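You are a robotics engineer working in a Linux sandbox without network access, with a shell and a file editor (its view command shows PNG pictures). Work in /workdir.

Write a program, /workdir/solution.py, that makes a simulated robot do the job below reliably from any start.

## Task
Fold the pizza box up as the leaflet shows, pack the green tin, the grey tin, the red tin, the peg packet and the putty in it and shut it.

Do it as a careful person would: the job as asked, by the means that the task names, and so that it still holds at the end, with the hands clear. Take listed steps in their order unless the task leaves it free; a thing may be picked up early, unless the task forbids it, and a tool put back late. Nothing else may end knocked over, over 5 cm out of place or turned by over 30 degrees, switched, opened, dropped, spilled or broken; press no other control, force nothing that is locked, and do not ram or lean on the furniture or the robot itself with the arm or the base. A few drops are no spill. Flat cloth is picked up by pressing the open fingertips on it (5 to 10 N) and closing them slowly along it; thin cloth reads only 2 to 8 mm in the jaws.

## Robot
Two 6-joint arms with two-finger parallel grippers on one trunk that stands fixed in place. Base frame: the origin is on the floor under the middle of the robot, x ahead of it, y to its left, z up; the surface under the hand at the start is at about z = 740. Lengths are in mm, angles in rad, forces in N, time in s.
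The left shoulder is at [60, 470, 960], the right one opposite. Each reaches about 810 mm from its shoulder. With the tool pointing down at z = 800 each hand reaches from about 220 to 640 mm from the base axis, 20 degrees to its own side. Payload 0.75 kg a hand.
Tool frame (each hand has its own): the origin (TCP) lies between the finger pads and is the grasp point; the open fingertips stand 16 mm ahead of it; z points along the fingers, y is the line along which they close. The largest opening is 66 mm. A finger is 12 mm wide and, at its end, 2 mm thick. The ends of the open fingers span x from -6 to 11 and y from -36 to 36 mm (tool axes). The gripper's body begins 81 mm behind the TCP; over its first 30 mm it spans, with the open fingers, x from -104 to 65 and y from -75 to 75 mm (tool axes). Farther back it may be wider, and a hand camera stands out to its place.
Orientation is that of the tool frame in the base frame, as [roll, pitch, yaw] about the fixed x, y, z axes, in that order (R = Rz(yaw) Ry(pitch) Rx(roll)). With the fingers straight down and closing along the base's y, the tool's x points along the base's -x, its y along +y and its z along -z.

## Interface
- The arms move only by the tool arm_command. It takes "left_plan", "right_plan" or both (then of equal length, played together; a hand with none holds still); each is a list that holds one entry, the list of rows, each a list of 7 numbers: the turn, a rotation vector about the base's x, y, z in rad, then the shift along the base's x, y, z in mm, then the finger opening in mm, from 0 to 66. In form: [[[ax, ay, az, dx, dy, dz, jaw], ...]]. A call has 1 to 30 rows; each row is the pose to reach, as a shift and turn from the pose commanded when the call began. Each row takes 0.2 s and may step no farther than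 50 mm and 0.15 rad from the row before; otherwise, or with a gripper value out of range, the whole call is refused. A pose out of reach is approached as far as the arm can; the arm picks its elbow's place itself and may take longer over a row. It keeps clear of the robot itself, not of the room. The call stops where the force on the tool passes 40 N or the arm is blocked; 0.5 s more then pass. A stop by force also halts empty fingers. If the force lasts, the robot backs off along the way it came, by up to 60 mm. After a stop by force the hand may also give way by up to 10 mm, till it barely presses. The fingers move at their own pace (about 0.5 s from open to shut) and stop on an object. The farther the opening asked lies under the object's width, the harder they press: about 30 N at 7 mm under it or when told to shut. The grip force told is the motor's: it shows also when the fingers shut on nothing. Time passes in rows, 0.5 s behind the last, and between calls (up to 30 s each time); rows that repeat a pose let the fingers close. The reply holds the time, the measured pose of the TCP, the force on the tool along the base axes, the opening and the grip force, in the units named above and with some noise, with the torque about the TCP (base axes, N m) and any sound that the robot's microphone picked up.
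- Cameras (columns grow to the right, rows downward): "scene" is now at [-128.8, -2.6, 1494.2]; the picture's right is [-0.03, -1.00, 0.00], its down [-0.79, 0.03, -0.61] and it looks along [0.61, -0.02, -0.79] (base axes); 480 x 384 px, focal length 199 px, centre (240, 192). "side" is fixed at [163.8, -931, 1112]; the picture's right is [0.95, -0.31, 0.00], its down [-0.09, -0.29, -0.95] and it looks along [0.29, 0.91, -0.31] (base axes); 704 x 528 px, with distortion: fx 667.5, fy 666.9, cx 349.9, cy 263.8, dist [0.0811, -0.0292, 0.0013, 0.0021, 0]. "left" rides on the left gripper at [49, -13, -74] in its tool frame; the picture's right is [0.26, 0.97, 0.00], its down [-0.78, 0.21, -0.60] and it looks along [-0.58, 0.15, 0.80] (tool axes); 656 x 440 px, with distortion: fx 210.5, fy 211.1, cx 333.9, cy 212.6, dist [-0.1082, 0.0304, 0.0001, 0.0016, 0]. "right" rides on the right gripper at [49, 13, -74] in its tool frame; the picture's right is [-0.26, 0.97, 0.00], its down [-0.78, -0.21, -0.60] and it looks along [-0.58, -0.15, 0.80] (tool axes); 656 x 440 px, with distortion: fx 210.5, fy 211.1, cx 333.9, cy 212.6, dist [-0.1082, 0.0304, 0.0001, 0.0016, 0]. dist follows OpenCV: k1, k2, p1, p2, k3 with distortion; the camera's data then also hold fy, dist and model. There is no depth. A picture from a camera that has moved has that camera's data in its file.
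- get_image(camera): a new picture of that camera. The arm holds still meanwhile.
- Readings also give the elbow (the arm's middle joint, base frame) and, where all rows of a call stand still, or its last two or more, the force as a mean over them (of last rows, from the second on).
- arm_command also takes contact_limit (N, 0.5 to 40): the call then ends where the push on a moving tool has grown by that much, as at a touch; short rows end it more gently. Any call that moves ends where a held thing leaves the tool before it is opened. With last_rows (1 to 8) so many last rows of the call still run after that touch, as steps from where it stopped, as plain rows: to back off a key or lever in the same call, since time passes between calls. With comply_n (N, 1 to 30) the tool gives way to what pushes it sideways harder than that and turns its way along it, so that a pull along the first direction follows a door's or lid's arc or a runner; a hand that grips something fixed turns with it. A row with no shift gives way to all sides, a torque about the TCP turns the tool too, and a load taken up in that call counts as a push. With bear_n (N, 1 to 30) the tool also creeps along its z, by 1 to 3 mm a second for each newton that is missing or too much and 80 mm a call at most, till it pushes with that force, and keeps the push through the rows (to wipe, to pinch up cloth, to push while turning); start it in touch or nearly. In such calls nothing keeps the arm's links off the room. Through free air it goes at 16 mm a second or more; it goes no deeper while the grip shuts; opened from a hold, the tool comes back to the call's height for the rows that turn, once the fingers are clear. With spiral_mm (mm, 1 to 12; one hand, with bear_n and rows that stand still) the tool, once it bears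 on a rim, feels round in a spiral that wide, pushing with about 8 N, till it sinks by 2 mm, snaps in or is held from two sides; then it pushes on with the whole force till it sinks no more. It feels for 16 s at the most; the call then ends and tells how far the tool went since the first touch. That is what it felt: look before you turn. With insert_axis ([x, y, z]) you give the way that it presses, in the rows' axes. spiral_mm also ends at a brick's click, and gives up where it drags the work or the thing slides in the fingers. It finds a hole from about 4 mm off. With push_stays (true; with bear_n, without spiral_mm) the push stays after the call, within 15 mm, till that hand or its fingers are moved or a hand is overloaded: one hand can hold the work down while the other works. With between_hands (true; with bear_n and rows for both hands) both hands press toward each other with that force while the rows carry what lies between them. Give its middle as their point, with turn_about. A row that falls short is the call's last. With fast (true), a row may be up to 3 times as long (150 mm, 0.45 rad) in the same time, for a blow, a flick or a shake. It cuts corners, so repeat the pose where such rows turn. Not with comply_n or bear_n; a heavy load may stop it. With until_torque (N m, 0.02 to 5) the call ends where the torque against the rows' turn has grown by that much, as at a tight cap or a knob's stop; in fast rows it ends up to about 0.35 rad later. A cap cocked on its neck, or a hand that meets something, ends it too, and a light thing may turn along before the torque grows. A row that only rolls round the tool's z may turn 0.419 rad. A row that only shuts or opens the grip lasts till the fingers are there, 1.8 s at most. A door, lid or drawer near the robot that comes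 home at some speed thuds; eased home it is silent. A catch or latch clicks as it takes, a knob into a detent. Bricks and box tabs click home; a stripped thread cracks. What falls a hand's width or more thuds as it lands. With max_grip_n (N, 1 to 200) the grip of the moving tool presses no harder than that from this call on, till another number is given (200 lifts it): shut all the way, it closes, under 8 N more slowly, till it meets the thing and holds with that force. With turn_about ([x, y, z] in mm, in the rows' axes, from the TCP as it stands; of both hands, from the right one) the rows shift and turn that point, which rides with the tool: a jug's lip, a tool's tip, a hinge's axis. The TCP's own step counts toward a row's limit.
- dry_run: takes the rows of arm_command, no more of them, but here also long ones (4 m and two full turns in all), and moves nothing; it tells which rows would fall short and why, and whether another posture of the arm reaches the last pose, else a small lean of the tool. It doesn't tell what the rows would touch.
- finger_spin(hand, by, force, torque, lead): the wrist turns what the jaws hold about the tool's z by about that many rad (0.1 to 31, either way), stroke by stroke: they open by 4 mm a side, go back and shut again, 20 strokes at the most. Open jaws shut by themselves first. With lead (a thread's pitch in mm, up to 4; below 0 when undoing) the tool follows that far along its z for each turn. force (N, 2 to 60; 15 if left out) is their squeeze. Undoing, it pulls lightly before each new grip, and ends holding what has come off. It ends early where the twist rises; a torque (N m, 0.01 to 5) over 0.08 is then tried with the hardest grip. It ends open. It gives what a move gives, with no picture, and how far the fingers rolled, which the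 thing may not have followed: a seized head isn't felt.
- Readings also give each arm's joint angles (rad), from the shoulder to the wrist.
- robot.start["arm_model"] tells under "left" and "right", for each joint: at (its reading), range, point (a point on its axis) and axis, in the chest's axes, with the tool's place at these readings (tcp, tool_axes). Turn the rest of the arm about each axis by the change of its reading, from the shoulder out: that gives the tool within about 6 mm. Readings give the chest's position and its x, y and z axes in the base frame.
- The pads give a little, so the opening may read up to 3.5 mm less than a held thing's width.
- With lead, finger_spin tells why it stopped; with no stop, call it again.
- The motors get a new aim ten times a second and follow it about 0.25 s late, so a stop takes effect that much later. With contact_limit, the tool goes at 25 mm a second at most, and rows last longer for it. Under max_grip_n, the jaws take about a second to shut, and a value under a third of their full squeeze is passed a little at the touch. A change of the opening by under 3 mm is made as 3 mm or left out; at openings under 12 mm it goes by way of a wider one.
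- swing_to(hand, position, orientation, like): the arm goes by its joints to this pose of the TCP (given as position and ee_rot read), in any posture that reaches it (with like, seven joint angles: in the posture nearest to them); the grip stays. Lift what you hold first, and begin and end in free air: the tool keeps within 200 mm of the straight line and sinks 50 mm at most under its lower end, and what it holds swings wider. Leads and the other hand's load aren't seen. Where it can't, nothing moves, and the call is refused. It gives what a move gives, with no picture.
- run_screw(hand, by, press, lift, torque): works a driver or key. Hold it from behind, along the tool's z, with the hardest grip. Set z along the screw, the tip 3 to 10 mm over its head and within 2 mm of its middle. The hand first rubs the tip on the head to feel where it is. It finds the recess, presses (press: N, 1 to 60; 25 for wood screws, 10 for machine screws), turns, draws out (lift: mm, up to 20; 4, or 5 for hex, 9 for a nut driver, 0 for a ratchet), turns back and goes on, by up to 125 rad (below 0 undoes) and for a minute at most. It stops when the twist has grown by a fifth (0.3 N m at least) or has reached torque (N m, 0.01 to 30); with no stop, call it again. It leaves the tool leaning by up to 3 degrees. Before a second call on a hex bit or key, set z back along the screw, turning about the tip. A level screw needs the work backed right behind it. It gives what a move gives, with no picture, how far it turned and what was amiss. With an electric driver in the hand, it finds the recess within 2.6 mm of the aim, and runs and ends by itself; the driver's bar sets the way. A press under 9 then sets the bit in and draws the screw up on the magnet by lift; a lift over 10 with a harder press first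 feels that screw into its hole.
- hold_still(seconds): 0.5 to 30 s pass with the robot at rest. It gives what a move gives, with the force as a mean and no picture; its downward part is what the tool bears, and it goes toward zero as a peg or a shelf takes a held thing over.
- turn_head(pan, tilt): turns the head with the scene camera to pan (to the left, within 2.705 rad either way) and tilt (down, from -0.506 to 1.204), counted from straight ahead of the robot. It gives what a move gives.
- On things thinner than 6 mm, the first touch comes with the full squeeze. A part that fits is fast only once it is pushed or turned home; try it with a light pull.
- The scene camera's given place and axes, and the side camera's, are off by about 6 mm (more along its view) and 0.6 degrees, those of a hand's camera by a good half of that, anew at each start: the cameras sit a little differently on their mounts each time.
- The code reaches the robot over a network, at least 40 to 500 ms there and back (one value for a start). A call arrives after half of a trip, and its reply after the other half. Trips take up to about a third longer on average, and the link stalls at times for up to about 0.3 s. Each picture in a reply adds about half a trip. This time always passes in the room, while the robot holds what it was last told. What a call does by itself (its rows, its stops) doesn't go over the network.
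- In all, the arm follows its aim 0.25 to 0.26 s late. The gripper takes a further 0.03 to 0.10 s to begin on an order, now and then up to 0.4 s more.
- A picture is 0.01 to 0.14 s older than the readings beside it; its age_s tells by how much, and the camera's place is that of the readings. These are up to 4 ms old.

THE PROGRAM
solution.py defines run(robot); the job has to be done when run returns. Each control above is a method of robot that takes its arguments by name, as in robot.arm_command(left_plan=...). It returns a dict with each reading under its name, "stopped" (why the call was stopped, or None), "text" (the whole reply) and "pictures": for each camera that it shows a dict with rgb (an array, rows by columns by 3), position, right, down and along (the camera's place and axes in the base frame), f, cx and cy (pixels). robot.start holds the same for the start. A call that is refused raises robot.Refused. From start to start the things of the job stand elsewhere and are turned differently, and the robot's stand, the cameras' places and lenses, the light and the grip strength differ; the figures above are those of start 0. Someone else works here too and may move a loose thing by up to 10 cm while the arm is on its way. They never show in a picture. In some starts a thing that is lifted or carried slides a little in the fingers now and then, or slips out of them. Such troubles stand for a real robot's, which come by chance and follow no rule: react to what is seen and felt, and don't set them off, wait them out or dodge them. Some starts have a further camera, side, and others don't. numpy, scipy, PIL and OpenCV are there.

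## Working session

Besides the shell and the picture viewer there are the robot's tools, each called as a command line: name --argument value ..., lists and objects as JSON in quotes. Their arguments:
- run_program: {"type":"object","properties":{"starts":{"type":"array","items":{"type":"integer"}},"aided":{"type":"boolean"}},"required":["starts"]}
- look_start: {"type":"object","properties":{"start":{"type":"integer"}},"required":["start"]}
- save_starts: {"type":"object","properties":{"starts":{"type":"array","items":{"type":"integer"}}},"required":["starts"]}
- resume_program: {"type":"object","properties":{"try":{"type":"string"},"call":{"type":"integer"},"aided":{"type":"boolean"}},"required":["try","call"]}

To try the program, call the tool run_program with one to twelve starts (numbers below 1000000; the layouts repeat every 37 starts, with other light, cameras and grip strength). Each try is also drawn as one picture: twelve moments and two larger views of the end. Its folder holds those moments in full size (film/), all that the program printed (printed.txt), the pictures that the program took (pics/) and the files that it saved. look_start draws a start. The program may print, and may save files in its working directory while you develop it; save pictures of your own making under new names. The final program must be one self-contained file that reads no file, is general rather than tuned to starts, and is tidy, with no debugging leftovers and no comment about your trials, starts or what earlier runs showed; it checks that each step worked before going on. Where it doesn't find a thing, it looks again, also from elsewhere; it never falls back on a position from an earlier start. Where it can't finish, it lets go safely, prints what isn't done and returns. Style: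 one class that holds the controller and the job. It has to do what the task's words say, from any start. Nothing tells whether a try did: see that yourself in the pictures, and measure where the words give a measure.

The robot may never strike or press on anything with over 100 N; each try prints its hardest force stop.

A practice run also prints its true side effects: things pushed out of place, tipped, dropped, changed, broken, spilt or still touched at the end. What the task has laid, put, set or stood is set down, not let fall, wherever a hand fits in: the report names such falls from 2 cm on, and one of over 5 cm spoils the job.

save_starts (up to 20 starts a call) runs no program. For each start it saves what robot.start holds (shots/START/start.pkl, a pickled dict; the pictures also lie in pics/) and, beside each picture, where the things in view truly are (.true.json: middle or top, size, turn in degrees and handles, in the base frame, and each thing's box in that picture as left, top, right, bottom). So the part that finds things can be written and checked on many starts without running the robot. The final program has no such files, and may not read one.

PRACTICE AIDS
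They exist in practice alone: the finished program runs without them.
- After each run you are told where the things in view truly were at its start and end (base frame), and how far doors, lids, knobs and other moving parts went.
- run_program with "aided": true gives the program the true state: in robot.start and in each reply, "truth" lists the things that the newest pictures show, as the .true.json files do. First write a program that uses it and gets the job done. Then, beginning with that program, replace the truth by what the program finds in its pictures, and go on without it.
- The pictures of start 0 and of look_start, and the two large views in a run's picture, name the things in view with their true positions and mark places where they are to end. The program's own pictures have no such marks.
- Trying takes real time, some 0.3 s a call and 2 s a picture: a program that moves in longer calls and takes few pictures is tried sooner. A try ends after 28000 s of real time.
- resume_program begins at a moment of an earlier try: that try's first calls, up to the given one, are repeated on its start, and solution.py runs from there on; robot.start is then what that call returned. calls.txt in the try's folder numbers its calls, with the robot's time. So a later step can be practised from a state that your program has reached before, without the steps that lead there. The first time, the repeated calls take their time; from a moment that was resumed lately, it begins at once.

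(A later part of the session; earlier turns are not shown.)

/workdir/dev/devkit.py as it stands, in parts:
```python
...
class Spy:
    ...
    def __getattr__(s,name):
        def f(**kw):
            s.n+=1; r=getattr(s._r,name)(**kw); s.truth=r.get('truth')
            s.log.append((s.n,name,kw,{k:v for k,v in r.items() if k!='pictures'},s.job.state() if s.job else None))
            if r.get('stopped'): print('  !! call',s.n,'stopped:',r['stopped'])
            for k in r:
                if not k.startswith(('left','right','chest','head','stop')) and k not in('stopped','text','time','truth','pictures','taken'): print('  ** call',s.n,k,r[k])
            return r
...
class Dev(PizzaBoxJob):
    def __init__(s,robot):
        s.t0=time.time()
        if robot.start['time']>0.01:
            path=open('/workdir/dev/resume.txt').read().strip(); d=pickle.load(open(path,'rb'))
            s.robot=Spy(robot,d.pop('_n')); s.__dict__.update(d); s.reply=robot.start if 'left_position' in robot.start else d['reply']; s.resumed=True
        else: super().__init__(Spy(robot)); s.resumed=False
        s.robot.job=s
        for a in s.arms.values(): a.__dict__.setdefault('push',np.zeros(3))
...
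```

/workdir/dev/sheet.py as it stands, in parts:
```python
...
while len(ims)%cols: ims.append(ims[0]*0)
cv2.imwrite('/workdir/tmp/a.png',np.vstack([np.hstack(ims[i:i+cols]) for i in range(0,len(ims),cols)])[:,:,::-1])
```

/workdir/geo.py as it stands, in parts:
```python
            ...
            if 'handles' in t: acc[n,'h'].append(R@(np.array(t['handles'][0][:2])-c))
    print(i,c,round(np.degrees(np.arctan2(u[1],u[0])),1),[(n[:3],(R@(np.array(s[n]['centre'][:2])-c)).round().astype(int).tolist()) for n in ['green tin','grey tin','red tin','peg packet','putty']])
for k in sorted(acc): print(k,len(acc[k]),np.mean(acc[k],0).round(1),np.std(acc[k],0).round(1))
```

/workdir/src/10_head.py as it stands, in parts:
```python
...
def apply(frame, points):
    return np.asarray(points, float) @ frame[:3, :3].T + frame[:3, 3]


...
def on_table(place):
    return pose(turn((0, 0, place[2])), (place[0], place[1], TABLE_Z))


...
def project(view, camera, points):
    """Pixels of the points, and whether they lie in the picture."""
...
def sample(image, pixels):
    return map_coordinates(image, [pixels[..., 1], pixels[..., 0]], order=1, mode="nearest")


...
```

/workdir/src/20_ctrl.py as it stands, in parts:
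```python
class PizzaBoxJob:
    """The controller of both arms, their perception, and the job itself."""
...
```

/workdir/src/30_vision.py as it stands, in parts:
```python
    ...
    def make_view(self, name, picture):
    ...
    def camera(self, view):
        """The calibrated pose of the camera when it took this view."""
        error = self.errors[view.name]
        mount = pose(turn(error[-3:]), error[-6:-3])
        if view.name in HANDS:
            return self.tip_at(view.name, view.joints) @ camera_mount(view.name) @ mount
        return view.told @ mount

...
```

```bash
cd /workdir && ./o
```

```text
== /workdir/runs/022_start2
[73] g20 L [89.3 61.6 32.9] e[ 0.3  1.6 -0.1] g20 f[ 6 -4 -2] | box 361 -28 741 y2 t0 FFE=155 FS=79
[74] g40 L [79.  60.3 33.2] e[-0.   0.3  0.2] g40 f[ 9 -8 -3] | box 361 -28 741 y2 t0 FFE=135 FS=79
[75] g66 L [66.4 61.1 33. ] e[0.4 1.1 0. ] g66 f[ 8 -8 -3] | box 361 -28 741 y2 t0 FFE=96 FS=79
[76] rel L [65.8 60.  90.4] e[-0.2  0.   0.4] g66 f[ 1  1 -4] | box 361 -28 741 y2 t0 FFE=96 FS=81
[77] later | box 361 -28 741 y2 t0 FFE=96 FS=81
[79] again L [112.4  62.4  27.7] e[ 0.7  2.3 -0.6] g66 f[-10   8   1] | box 361 -28 741 y2 t0 FFE=152 FS=75
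[80] 135 L [105.1  67.5  29.7] e[1.3 1.4 1.5] g66 f[11 -8 -4] | box 361 -28 741 y2 t0 FFE=139 FS=75
[81] 120 L [97.6 73.7 28.9] e[-0.2 -0.3  0.6] g66 f[10 -8 -3] | box 361 -28 741 y2 t0 FFE=126 FS=75
[82] 105 L [93.4 83.6 29.1] e[-0.6  0.5  0.9] g66 f[ 9 -8 -3] | box 361 -28 741 y2 t0 FFE=110 FS=75
[83] 90 L [92.8 93.3 28.6] e[0.1 0.3 0.3] g66 f[ 9 -7 -3] | box 361 -28 741 y2 t0 FFE=97 FS=75
[84] 75 L [ 95.5 103.7  29.5] e[1.5 0.9 1.3] g66 f[10 -7 -4] | box 361 -28 741 y2 t0 FFE=96 FS=75
[85] 60 L [ 98.8 111.4  28.4] e[ 1.1 -0.6  0.2] g66 f[ 9 -6 -4] | box 361 -28 741 y2 t0 FFE=96 FS=75
[86] 45 L [103.8 120.1  28.2] e[ 0.   0.2 -0.1] g66 f[ 6 -6 -3] | box 361 -28 741 y2 t0 FFE=96 FS=75
real 29
```

```bash
cd /workdir && cat > tmp/plan.py <<'EOF'
import sys; sys.path.insert(0,'/workdir/dev')
from devkit import *
ims=[]
for n in range(20):
    st=pickle.load(open(f'shots/{n}/start.pkl','rb')); j=PizzaBoxJob(SimpleNamespace(start=st))
    c=3.6; x,y=np.meshgrid(np.arange(860,100,-c),np.arange(620,-730,-c),indexing='ij'); g=np.stack([x,y,x*0+740],-1); im=np.zeros(g.shape)
    for cam in('side','scene'):
        v=j.make_view(cam,st['pictures'][cam]); p,seen=project(v,j.camera(v),g)
        col=np.stack([sample(v.colour[...,k],p) for k in range(3)],-1); seen&=(sample(v.dark,p)<.5)|(im.sum(-1)==0); im[seen]=col[seen]
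    im=np.ascontiguousarray(im.clip(0,255).astype(np.uint8)); px=lambda P:np.c_[(620-P[:,1])/c,(860-P[:,0])/c].round().astype(np.int32)
    for q in px(apply(on_table((395,-30,0)),BLANK_RIM[0])): im[q[1],q[0]]=(255,0,255)
    T={}
    for f in glob.glob(f'shots/{n}/pics/*.true.json'): T.update({t['name']:t for t in json.load(open(f))['things']})
    for k in('green tin','grey tin','red tin','peg packet','putty'):
        if k in T: cv2.circle(im,tuple(px(np.array([T[k]['centre']]))[0].tolist()),7,(255,0,0),1)
    cv2.putText(im,str(n),(3,16),0,.6,(255,255,0),2); ims.append(im)
cv2.imwrite('tmp/a.png',np.vstack([np.hstack(ims[i:i+4]) for i in range(0,20,4)])[...,::-1])
EOF
python3 tmp/plan.py
```

```text
(no output)
```

View /workdir/tmp/a.png

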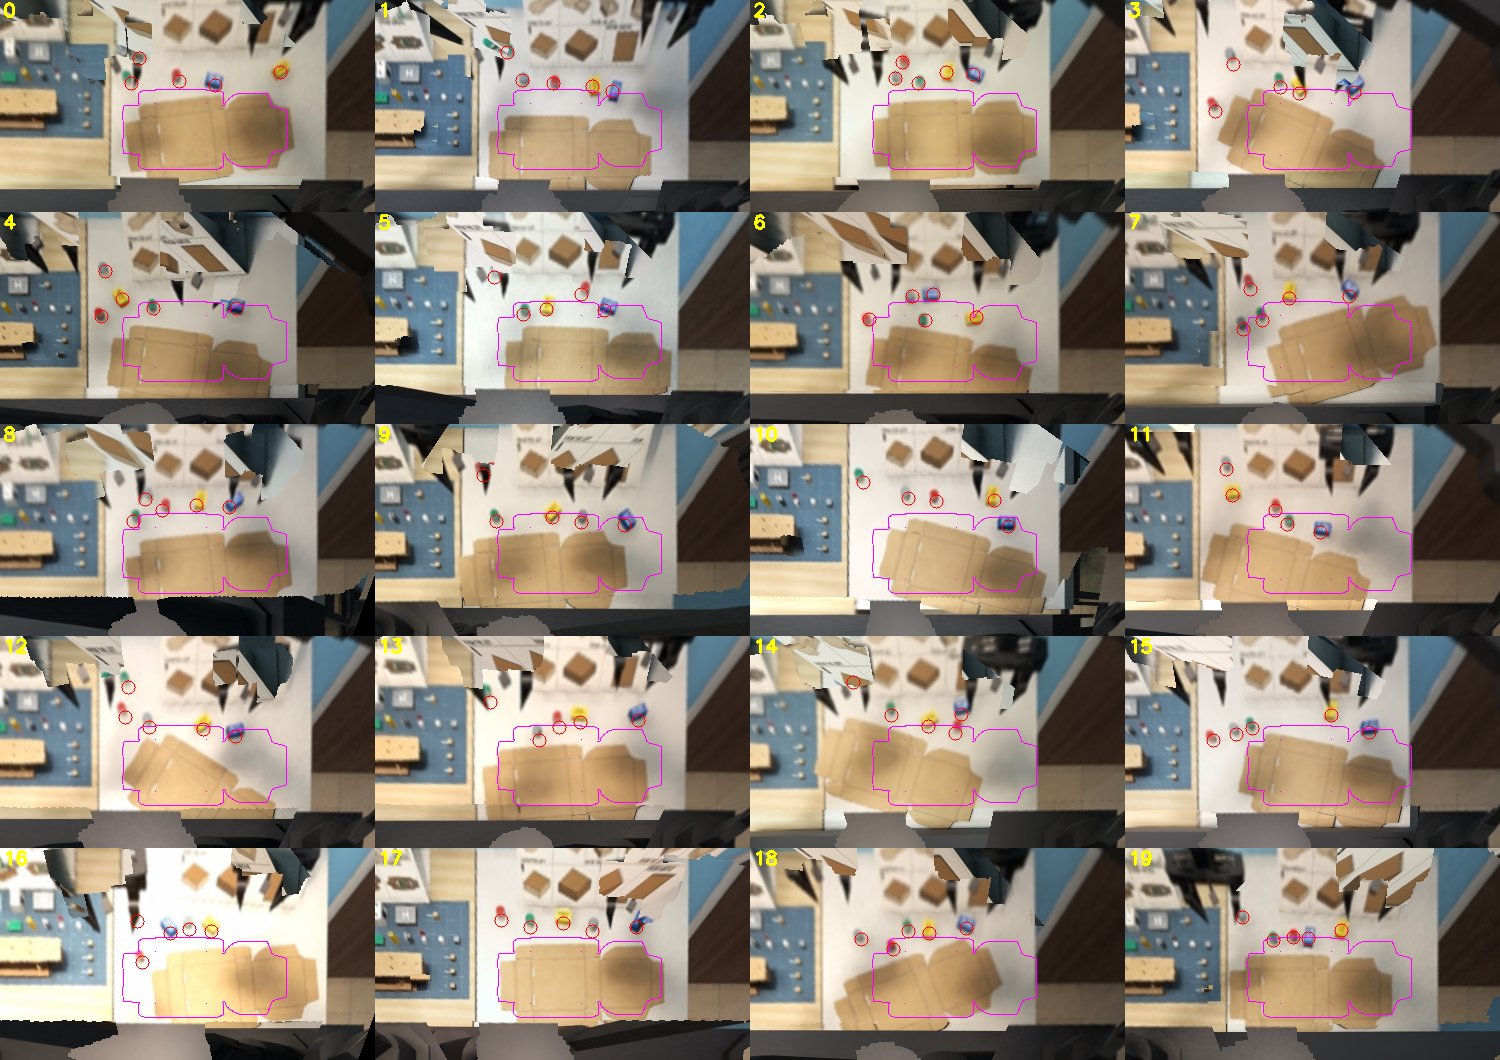

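```bash
cd /workdir; ls; ls src dev runs; cat src/10_head.py
```

```text
dev
geo.py
lay.py
o
pics
runs
shots
show.py
solution.py
src
start0
tmp
dev:
__pycache__
at.py
devkit.py
dry.py
flat.py
lib0.py
resume.txt
sheet.py

runs:
002_start0
003_start0
003_start2
004_start0
004_start1
004_start3
004_start4
005_start2
006_start2
007_start2
008_start2
009_start2
010_start2
011_start2
012_start2
013_start2
014_start2
015_start2
016_start2
017_start2
018_start2
019_start2
020_start2
021_start2
022_start2

src:
10_head.py
20_ctrl.py
30_vision.py
90_main.py
"""Fold a pizza box from its flat blank, pack five things into it and shut it."""

from types import SimpleNamespace

import cv2
import numpy as np
from scipy.ndimage import map_coordinates
from scipy.spatial.transform import Rotation

# ---------------------------------------------------------------- the robot
HANDS = {"left": 1, "right": -1}
JOINTS = [0, 1, 3, 4, 5, 6]
TABLE_Z = 740.0
STAND_X, STAND_Z = 179.0, 833.0
TIP = np.array([3.0, 0.0, 16.0])
TIP_CORNERS = np.array([[5.3, -33.3, -0.3], [5.3, 33.3, -0.3]])
OPEN = 66.0
DOWN = np.diag([-1.0, 1.0, -1.0])
ROW_TIME = 0.2

# Joint lag in rad: sag per unit of gravity load, and friction without and with that load.
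LINK_WEIGHTS = np.array([0.8, 0.35, 1.0])
SAG = np.array([0.0, 24.8, 26.3, 74.0, 49.0, 0.0]) / 1000
FRICTION = np.array([4.9, 1.2, 6.0, 2.2, 2.0, 5.0]) / 1000
LOAD_FRICTION = np.array([0.0, 14.5, 3.7, 9.0, 9.0, 0.0]) / 1000
STIFFNESS = np.array([90, 265, 227, 78, 80, 20]) * 1000.0  # N mm per rad

# Spread of what is calibrated: joint zeros, shift and tilt of an arm's foot, camera mount.
ARM_SPREAD = np.array([.015, .012, .012, .045, .045, .045, 8, 8, 5, .003, .003,
                       2.5, 2.5, 3, .004, .004, .004])
CAMERA_SPREAD = np.array([5, 5, 8, .008, .008, .008])

# ---------------------------------------------------------------- the box
# Box frame: origin on the table under the middle of the floor, u across the blank away from
# the robot, v toward the front wall, w up.
CARD = 2.8
SIDE_U, WALL_V, EAR_V, WALL_H = 91.5, 96.6, 93.2, 53.0
TOP_V, INNER_V, INNER_END_V = 149.6, 156.3, 206.3
WING_U, WING_END_U, FLAP_V, FLAP_END_V = 86.9, 131.5, 332.6, 378.0


def mirrored(half):
    return half + [(-u, v) for u, v in reversed(half)]


def make_panels():
    """Each panel's parent, a point and the direction of its crease, and its flat outline."""
    table = {
        "floor": (None, (0, 0), (1, 0), mirrored([(SIDE_U, WALL_V), (SIDE_U, -WALL_V)])),
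        "front": ("floor", (0, WALL_V), (1, 0), mirrored([(92.5, TOP_V), (92.5, WALL_V)])),
        "top": ("front", (0, TOP_V), (1, 0), mirrored([(88.7, INNER_V), (88.7, TOP_V)])),
        "inner": ("top", (0, INNER_V), (1, 0), mirrored(
            [(33, INNER_END_V), (34, 209.2), (67, 209.2), (68, INNER_END_V), (86, INNER_END_V),
             (88.5, INNER_V)])),
        "back": ("floor", (0, -WALL_V), (-1, 0), mirrored([(90, -WALL_V), (90, -TOP_V)])),
        "lid": ("back", (0, -TOP_V), (-1, 0), mirrored([(WING_U, -TOP_V), (WING_U, -FLAP_V)])),
        "flap": ("lid", (0, -FLAP_V), (-1, 0), mirrored([(82.3, -FLAP_V), (70.2, -FLAP_END_V)])),
    }
    for name, s in (("far", 1), ("near", -1)):
        side = [(SIDE_U, EAR_V), (144.4, EAR_V), (144.4, -EAR_V), (SIDE_U, -EAR_V)]
        front_ear = [(94, EAR_V), (94, 152), (132.4, 152), (142.3, 133.5), (142.3, EAR_V)]
        back_ear = [(142.3, -EAR_V), (142.3, -134), (132.6, -153.4), (94, -153.4), (94, -EAR_V)]
        wing = [(WING_U, -157.7), (98.4, -160.9), (107.7, -168.2), (116.8, -179.5),
                (124.1, -191.5), (WING_END_U, -207.7), (WING_END_U, -309.8), (WING_U, -327.6)]
        for part, parent, point, axis, outline in (
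                ("side", "floor", (SIDE_U, 0), (0, -s), side),
                ("front ear", name + " side", (118, EAR_V), (1, 0), front_ear),
                ("back ear", name + " side", (118, -EAR_V), (-1, 0), back_ear),
                ("wing", "lid", (WING_U, -241), (0, -s), wing)):
            table[f"{name} {part}"] = (parent, (s * point[0], point[1]), axis,
                                       [(s * u, v) for u, v in outline[::s]])
    return {name: SimpleNamespace(parent=parent, point=np.array([*point, CARD / 2]),
                                  axis=np.array([*axis, 0.0]), outline=np.array(outline, float))
            for name, (parent, point, axis, outline) in table.items()}


PANELS = make_panels()


# ---------------------------------------------------------------- geometry
def unit(vector):
    vector = np.asarray(vector, float)
    return vector / (np.linalg.norm(vector, axis=-1, keepdims=True) + 1e-12)


def turn(vector):
    return cv2.Rodrigues(np.asarray(vector, float))[0]


def turn_vector(rotation):
    return Rotation.from_matrix(rotation).as_rotvec()


def turn_deg(axis, degrees):
    return turn(unit(axis) * np.radians(degrees))


def pose(rotation=None, position=(0, 0, 0)):
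    result = np.eye(4)
    if rotation is not None:
        result[:3, :3] = rotation
    result[:3, 3] = position
    return result


def inverse(frame):
    return pose(frame[:3, :3].T, -frame[:3, :3].T @ frame[:3, 3])


def apply(frame, points):
    return np.asarray(points, float) @ frame[:3, :3].T + frame[:3, 3]


def about(rotation, point):
    return pose(rotation, point - rotation @ point)


def shifted(frame, shift):
    return pose(frame[:3, :3], frame[:3, 3] + shift)


def tool(position, yaw=0.0, lean_u=0.0, lean_v=0.0):
    """Fingertip pose: rolled by yaw, its wrist leaning toward +u and then toward +v (degrees)."""
    rotation = turn_deg((0, 1, 0), lean_u) @ turn_deg((-1, 0, 0), lean_v)
    return pose(rotation @ turn_deg((0, 0, 1), yaw) @ DOWN, position)


def on_table(place):
    return pose(turn((0, 0, place[2])), (place[0], place[1], TABLE_Z))


def panel_frames(angles):
    """For each panel the map from flat-blank coordinates to the box frame."""
    frames = {None: np.eye(4)}
    for name, panel in PANELS.items():
        fold = about(turn_deg(panel.axis, angles.get(name, 0.0)), panel.point)
        frames[name] = frames[panel.parent] @ fold
    del frames[None]
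    return frames


def within(outline, points):
    """Which of the 2D points lie inside the polygon."""
    x, y = points[..., 0, None], points[..., 1, None]
    a, b = outline, np.roll(outline, -1, axis=0)
    cross = a[:, 0] + (y - a[:, 1]) * (b[:, 0] - a[:, 0]) / (b[:, 1] - a[:, 1] + 1e-9)
    return (((a[:, 1] > y) != (b[:, 1] > y)) & (x < cross)).sum(-1) % 2 == 1


def on_blank(points):
    return np.any([within(panel.outline, points) for panel in PANELS.values()], axis=0)


def rim(outline, step=3.0):
    """Points along a clockwise outline, with their outward normals."""
    points, normals = [], []
    for a, b in zip(outline, np.roll(outline, -1, axis=0)):
        length, along = np.linalg.norm(b - a), unit(b - a)
        for t in np.linspace(2, length - 2, int(length / step)) if length > 6 else ():
            points.append([*(a + along * t), CARD / 2])
            normals.append([-along[1], along[0], 0])
    return np.array(points), np.array(normals)


def blank_rim():
    parts = [rim(panel.outline) for panel in PANELS.values()]
    points, normals = (np.vstack(part) for part in zip(*parts))
    free = ~on_blank(points + 5 * normals) & ~on_blank(points + normals)
    return points[free], normals[free]


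BLANK_RIM = blank_rim()


# ---------------------------------------------------------------- pictures
def camera_mount(hand):
    """The hand camera's nominal pose in the fingertip frame."""
    s = HANDS[hand]
    along = unit([-0.577, 0.1528 * s, 0.802])
    right = unit([0.256 * s, 0.9667, 0.0])
    return pose(np.c_[right, np.cross(along, right), along], [48.7, -12.87 * s, -74.9] - TIP)


def project(view, camera, points):
    """Pixels of the points, and whether they lie in the picture."""
    local = (points - camera[:3, 3]) @ camera[:3, :3]
    ahead = local[..., 2] > 0.36 * np.linalg.norm(local, axis=-1)
    depth = np.where(ahead, local[..., 2], 1e6)
    x, y = local[..., 0] / depth, local[..., 1] / depth
    k1, k2, p1, p2, k3 = view.dist
    r2 = x * x + y * y
    gain = 1 + r2 * (k1 + r2 * (k2 + r2 * k3))
    column = (x * gain + 2 * p1 * x * y + p2 * (r2 + 2 * x * x)) * view.lens[0, 0] + view.lens[0, 2]
    row = (y * gain + p1 * (r2 + 2 * y * y) + 2 * p2 * x * y) * view.lens[1, 1] + view.lens[1, 2]
    height, width = view.light.shape
    seen = ahead & (column > 3) & (column < width - 4) & (row > 3) & (row < height - 4)
    return np.stack([column, row], axis=-1), seen


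def sight_lines(view, camera, pixels):
    pixels = np.asarray(pixels, float).reshape(-1, 1, 2)
    flat = cv2.undistortPointsIter(pixels, view.lens, view.dist, None, None, (3, 40, 1e-5))
    return np.c_[flat.reshape(-1, 2), np.ones(len(flat))] @ camera[:3, :3].T


def sample(image, pixels):
    return map_coordinates(image, [pixels[..., 1], pixels[..., 0]], order=1, mode="nearest")


def image_normals(view, camera, points, normals, tangents):
    """Pixels of points on an edge, the edge's outward normals there, and which are in view."""
    pixels, seen = project(view, camera, points)
    along = project(view, camera, points + tangents)[0] - pixels
    across = unit(np.stack([along[:, 1], -along[:, 0]], axis=1))
    outward = project(view, camera, points + normals)[0] - pixels
    return pixels, across * np.sign((outward * across).sum(1))[:, None], seen


def strongest_step(strength, offsets, reach):
    """For each row of edge strengths, the sub-pixel offset of its best peak and the peak."""
    rows = np.arange(len(strength))
    best = 3 + np.argmax(strength[:, 3:-3] * np.exp(-0.5 * (offsets[3:-3] / reach) ** 2), axis=1)
    near = best[:, None] + np.arange(-3, 4)
    peak = strength[rows, best]
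    weight = np.maximum(strength[rows[:, None], near] - 0.4 * peak[:, None], 0) + 1e-9
    return (weight * offsets[near]).sum(1) / weight.sum(1), peak
```

```bash
cd /workdir; cat src/20_ctrl.py; cat src/90_main.py
```

```text
class PizzaBoxJob:
    """The controller of both arms, their perception, and the job itself."""

    def __init__(self, robot):
        self.robot = robot
        self.reply = robot.start
        self.arms = {hand: self.make_arm(hand) for hand in HANDS}
        self.errors = {name: np.zeros(len(ARM_SPREAD if name in HANDS else CAMERA_SPREAD))
                       for name in robot.start["pictures"]}
        self.place = np.zeros(3)
        self.angles = {name: 0.0 for name in PANELS}
        self.sounds = []
        for hand in HANDS:
            self.resync(hand)

    # ------------------------------------------------------------ kinematics
    def make_arm(self, hand):
        model = self.reply["arm_model"][hand]
        points = np.array(model["point"])[JOINTS] + np.round(self.reply["chest position"])
        upper = points[2] - points[1]
        forward = np.cross(model["axis"][1], (0, 0, 1))
        return SimpleNamespace(
            shoulder=points[1], upper=np.linalg.norm(upper),
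            kink=np.arctan2(upper @ forward, upper[2]) - model["at"][1],
            fore=np.linalg.norm(points[4] - points[2]),
            hand=TIP + (0, 0, np.linalg.norm(np.subtract(model["tcp"], model["point"][5]))),
            limits=np.array(model["range"])[JOINTS], sense=-HANDS[hand], jaw=OPEN,
            joints=None, command=None, drift=np.zeros(6), trim=np.zeros(6), push=np.zeros(3))

    def chain(self, hand, joints):
        """Fingertip pose, joint places and joint axes of the nominal arm."""
        arm, q = self.arms[hand], joints
        waist = turn((0, 0, arm.sense * q[0]))
        fore = waist @ turn((0, q[1] + q[2] - np.pi / 2, 0)) @ turn((arm.sense * q[3], 0, 0))
        end = fore @ turn((0, q[4], 0)) @ turn((arm.sense * q[5], 0, 0)) @ turn((0, np.pi / 2, 0))
        lift = q[1] + arm.kink
        elbow = arm.shoulder + waist @ (np.sin(lift), 0, np.cos(lift)) * arm.upper
        wrist = elbow + fore[:, 0] * arm.fore
        places = np.array([arm.shoulder, arm.shoulder, elbow, wrist, wrist, wrist])
        axes = np.array([arm.sense * waist[:, 2], waist[:, 1], waist[:, 1],
                         arm.sense * fore[:, 0], fore[:, 1], arm.sense * end[:, 2]])
        return pose(end, wrist + end @ arm.hand), places, axes

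    def nominal_joints(self, hand, target):
        """Joint angles of the nominal arm for a fingertip pose, elbow up and wrist down."""
        arm = self.arms[hand]
        x, y, z = target[:3, 3] - target[:3, :3] @ arm.hand - arm.shoulder
        span = min(np.linalg.norm([x, y, z]), arm.upper + arm.fore - 0.01)
        a, b = arm.upper, arm.fore
        lift = np.arctan2(np.hypot(x, y), z) - np.arccos((a * a + span ** 2 - b * b) / (2 * a * span))
        bend = np.pi - np.arccos((a * a + b * b - span ** 2) / (2 * a * b))
        heading = np.arctan2(y, x)
        fore = turn((0, 0, heading)) @ turn((0, lift + bend - np.pi / 2, 0))
        rest = fore.T @ target[:3, :3] @ turn((0, -np.pi / 2, 0))
        return np.array([arm.sense * heading, lift - arm.kink, bend + arm.kink,
                         arm.sense * np.arctan2(rest[1, 0], -rest[2, 0]),
                         np.arccos(np.clip(rest[0, 0], -1, 1)),
                         arm.sense * np.arctan2(rest[0, 1], rest[0, 2])])

    def foot_error(self, hand):
        error = self.errors[hand]
        return shifted(about(turn((*error[9:11], 0)), self.arms[hand].shoulder), error[6:9])

    def tip_at(self, hand, joints):
        """Where the fingertips truly are at these joint readings."""
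        return self.foot_error(hand) @ self.chain(hand, joints + self.errors[hand][:6])[0]

    def joints_for(self, hand, target):
        nominal = self.nominal_joints(hand, inverse(self.foot_error(hand)) @ target)
        return nominal - self.errors[hand][:6]

    def slack(self, hand, target):
        """How far (rad) the pose keeps the joints from their limits and singular postures."""
        joints, limits = self.joints_for(hand, target), self.arms[hand].limits
        return min(*(joints - limits[:, 0] - 0.08), *(limits[:, 1] - 0.08 - joints),
                   joints[2] - 0.62, joints[4] - 0.25)

    def read_joints(self, hand):
        rotation = Rotation.from_euler("xyz", self.reply[hand + "_ee_rot"]).as_matrix()
        return self.nominal_joints(
            hand, pose(rotation, self.reply[hand + "_position"] + rotation @ TIP))

    def tip(self, hand):
        """Where the fingertips have got to."""
        return self.tip_at(hand, self.read_joints(hand))

    def aim(self, hand):
        """Where the fingertips were last sent."""
        return self.tip_at(hand, self.arms[hand].joints)

    def command_for(self, hand, joints, drift):
        """The TCP command that lands the soft arm on these joints when they move as in drift."""
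        frame, places, axes = self.chain(hand, joints)
        masses = np.array([places[2], places[4], places[4] + 100 * frame[:3, 2]])
        levers = np.cross(masses[None] - places[:, None], (0, 0, -0.001))
        moments = np.einsum("jmk,jk->jm", levers, axes)
        moments[3:, 0] = 0
        load = moments @ LINK_WEIGHTS
        sent = joints - SAG * load + drift * (FRICTION + LOAD_FRICTION * np.abs(load))
        sent += self.arms[hand].trim + self.strain(hand, joints)
        return self.chain(hand, sent)[0] @ pose(None, -TIP)

    def strain(self, hand, joints):
        """How far the joints must be overdriven for the fingertips to push as wanted."""
        frame, places, axes = self.chain(hand, joints)
        return np.cross(axes, frame[:3, 3] - places) @ self.arms[hand].push / STIFFNESS

    # ------------------------------------------------------------ motion
    def resync(self, hand):
        """Take the command from the readings, where it isn't known."""
        arm = self.arms[hand]
        arm.joints, arm.drift, arm.trim = self.read_joints(hand), np.zeros(6), np.zeros(6)
        arm.push = np.zeros(3)
        arm.command = self.command_for(hand, arm.joints, arm.drift)

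    def swing(self, hand, target):
        """Go to a pose in free air by an absolute command, so that the command is known."""
        arm = self.arms[hand]
        joints = self.joints_for(hand, target)
        drift = np.clip((joints - arm.joints) / 0.02, -1, 1)
        command = self.command_for(hand, joints, drift)
        self.reply = self.robot.swing_to(
            hand=hand, position=command[:3, 3].tolist(),
            orientation=Rotation.from_matrix(command[:3, :3]).as_euler("xyz").tolist(),
            like=np.insert(joints, 2, 0.0).tolist())
        arm.joints, arm.drift, arm.command = joints, drift, command

    def between(self, hand, start, end):
        """A function for the poses from start to end; the wrist rolls the way that it can."""
        normal = np.cross(start[:3, 2], end[:3, 2])
        lean = unit(normal) * np.arctan2(np.linalg.norm(normal), start[:3, 2] @ end[:3, 2])
        roll = turn_vector((turn(lean) @ start[:3, :3]).T @ end[:3, :3])[2]
        wrist = self.joints_for(hand, end)[5] - self.joints_for(hand, start)[5]
        roll += 2 * np.pi * round((self.arms[hand].sense * wrist - roll) / (2 * np.pi))
        shift = end[:3, 3] - start[:3, 3]

        def at(t):
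            return pose(turn(lean * t) @ start[:3, :3] @ turn((0, 0, roll * t)),
                        start[:3, 3] + shift * t)
        return at, np.linalg.norm(shift), np.hypot(np.linalg.norm(lean), roll)

    def move(self, paths, speed=150.0, jaws=None, pushes=None, **options):
        """Lead the fingertips through poses, pushing with the given forces there (base frame).
        Two hands keep step pose by pose."""
        for hand, jaw in (jaws or {}).items():
            self.arms[hand].jaw = float(jaw)
        stops = {}
        for hand, path in paths.items():
            path = np.reshape(path, (-1, 4, 4))
            forces = np.broadcast_to((pushes or {}).get(hand, 0.0), (len(path), 3))
            stops[hand] = [(self.aim(hand), self.arms[hand].push)] + list(zip(path, forces))
        rows = {hand: [] for hand in paths}
        for k in range(max(map(len, stops.values())) - 1):
            ends = {hand: (path + path[-1:] * (k + 1))[k:k + 2] for hand, path in stops.items()}
            legs = {hand: self.between(hand, a[0], b[0]) for hand, (a, b) in ends.items()}
            spin = np.clip(speed / 500, 0.04, 0.12)
            count = max(max(length / (speed * ROW_TIME), angle / spin, 0.01,
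                            np.linalg.norm(ends[hand][1][1] - ends[hand][0][1]) / 3)
                        for hand, (_, length, angle) in legs.items())
            for t in np.linspace(0, 1, int(np.ceil(count - 0.001)) + 1)[1:]:
                for hand, (a, b) in ends.items():
                    rows[hand].append((legs[hand][0](t), a[1] + (b[1] - a[1]) * t))
        return self.play(rows, **options)

    def play(self, rows, **options):
        """Send pairs of pose and push row by row; tell whether they all ran."""
        total = max(map(len, rows.values()))
        for first in range(0, total, 30):
            plans = {}
            for hand, poses in rows.items():
                arm, plan = self.arms[hand], []
                origin = arm.command
                for target, push in poses[first:first + 30]:
                    if self.slack(hand, target) < -0.2:
                        raise RuntimeError(f"a pose is out of the {hand} arm's reach")
                    before = arm.joints + self.strain(hand, arm.joints)
                    arm.joints, arm.push = self.joints_for(hand, target), push
                    step = arm.joints + self.strain(hand, arm.joints) - before
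                    arm.drift = np.clip(arm.drift + step / 0.0005, -1, 1)
                    arm.trim = arm.trim * np.exp(-np.abs(step).max() / 0.1)
                    arm.command = self.command_for(hand, arm.joints, arm.drift)
                    plan.append([*turn_vector(arm.command[:3, :3] @ origin[:3, :3].T).tolist(),
                                 *(arm.command[:3, 3] - origin[:3, 3]).tolist(), arm.jaw])
                plans[hand + "_plan"] = [plan]
            self.reply = self.robot.arm_command(**plans, **options)
            if self.reply["stopped"]:
                for hand in rows:
                    self.resync(hand)
                return False
        return True

    def rest(self, *hands, rows=1, **options):
        return self.play({hand: [(self.aim(hand), self.arms[hand].push)] * rows for hand in hands},
                         **options)

    def settle(self, *hands, tolerance=0.8):
        """In free air, trim the commands until the fingertips are where they were sent."""
        for _ in range(3):
            off = [hand for hand in hands
                   if np.linalg.norm((self.tip(hand) - self.aim(hand))[:3, 3]) > tolerance]
            if not off:
                return
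            for hand in off:
                arm = self.arms[hand]
                error = arm.joints - self.read_joints(hand)
                arm.trim = np.clip(arm.trim + 0.8 * error * (error * arm.drift > 0), -0.02, 0.02)
                arm.drift = np.where(np.abs(error) > 0.0007, np.sign(error), arm.drift)
            self.rest(*off)

    def grip(self, hand, jaw, **options):
        """Set the finger opening with the arm at rest; return the opening reached."""
        self.arms[hand].jaw = float(jaw)
        self.rest(hand, rows=2, **options)
        return self.reply[hand + "_finger_gap"]

    def reachable(self, hand, target, margin=0.1):
        """The pose, leant toward the shoulder by as much as the arm needs to reach it."""
        axis = np.cross((0, 0, 1), self.arms[hand].shoulder - target[:3, 3])
        for degrees in range(0, 60, 3):
            leant = pose(turn_deg(axis, degrees) @ target[:3, :3], target[:3, 3])
            if self.joints_for(hand, leant)[2] > 0.62 + margin:
                break
        return leant


def run(robot):
    PizzaBoxJob(robot).run()
```

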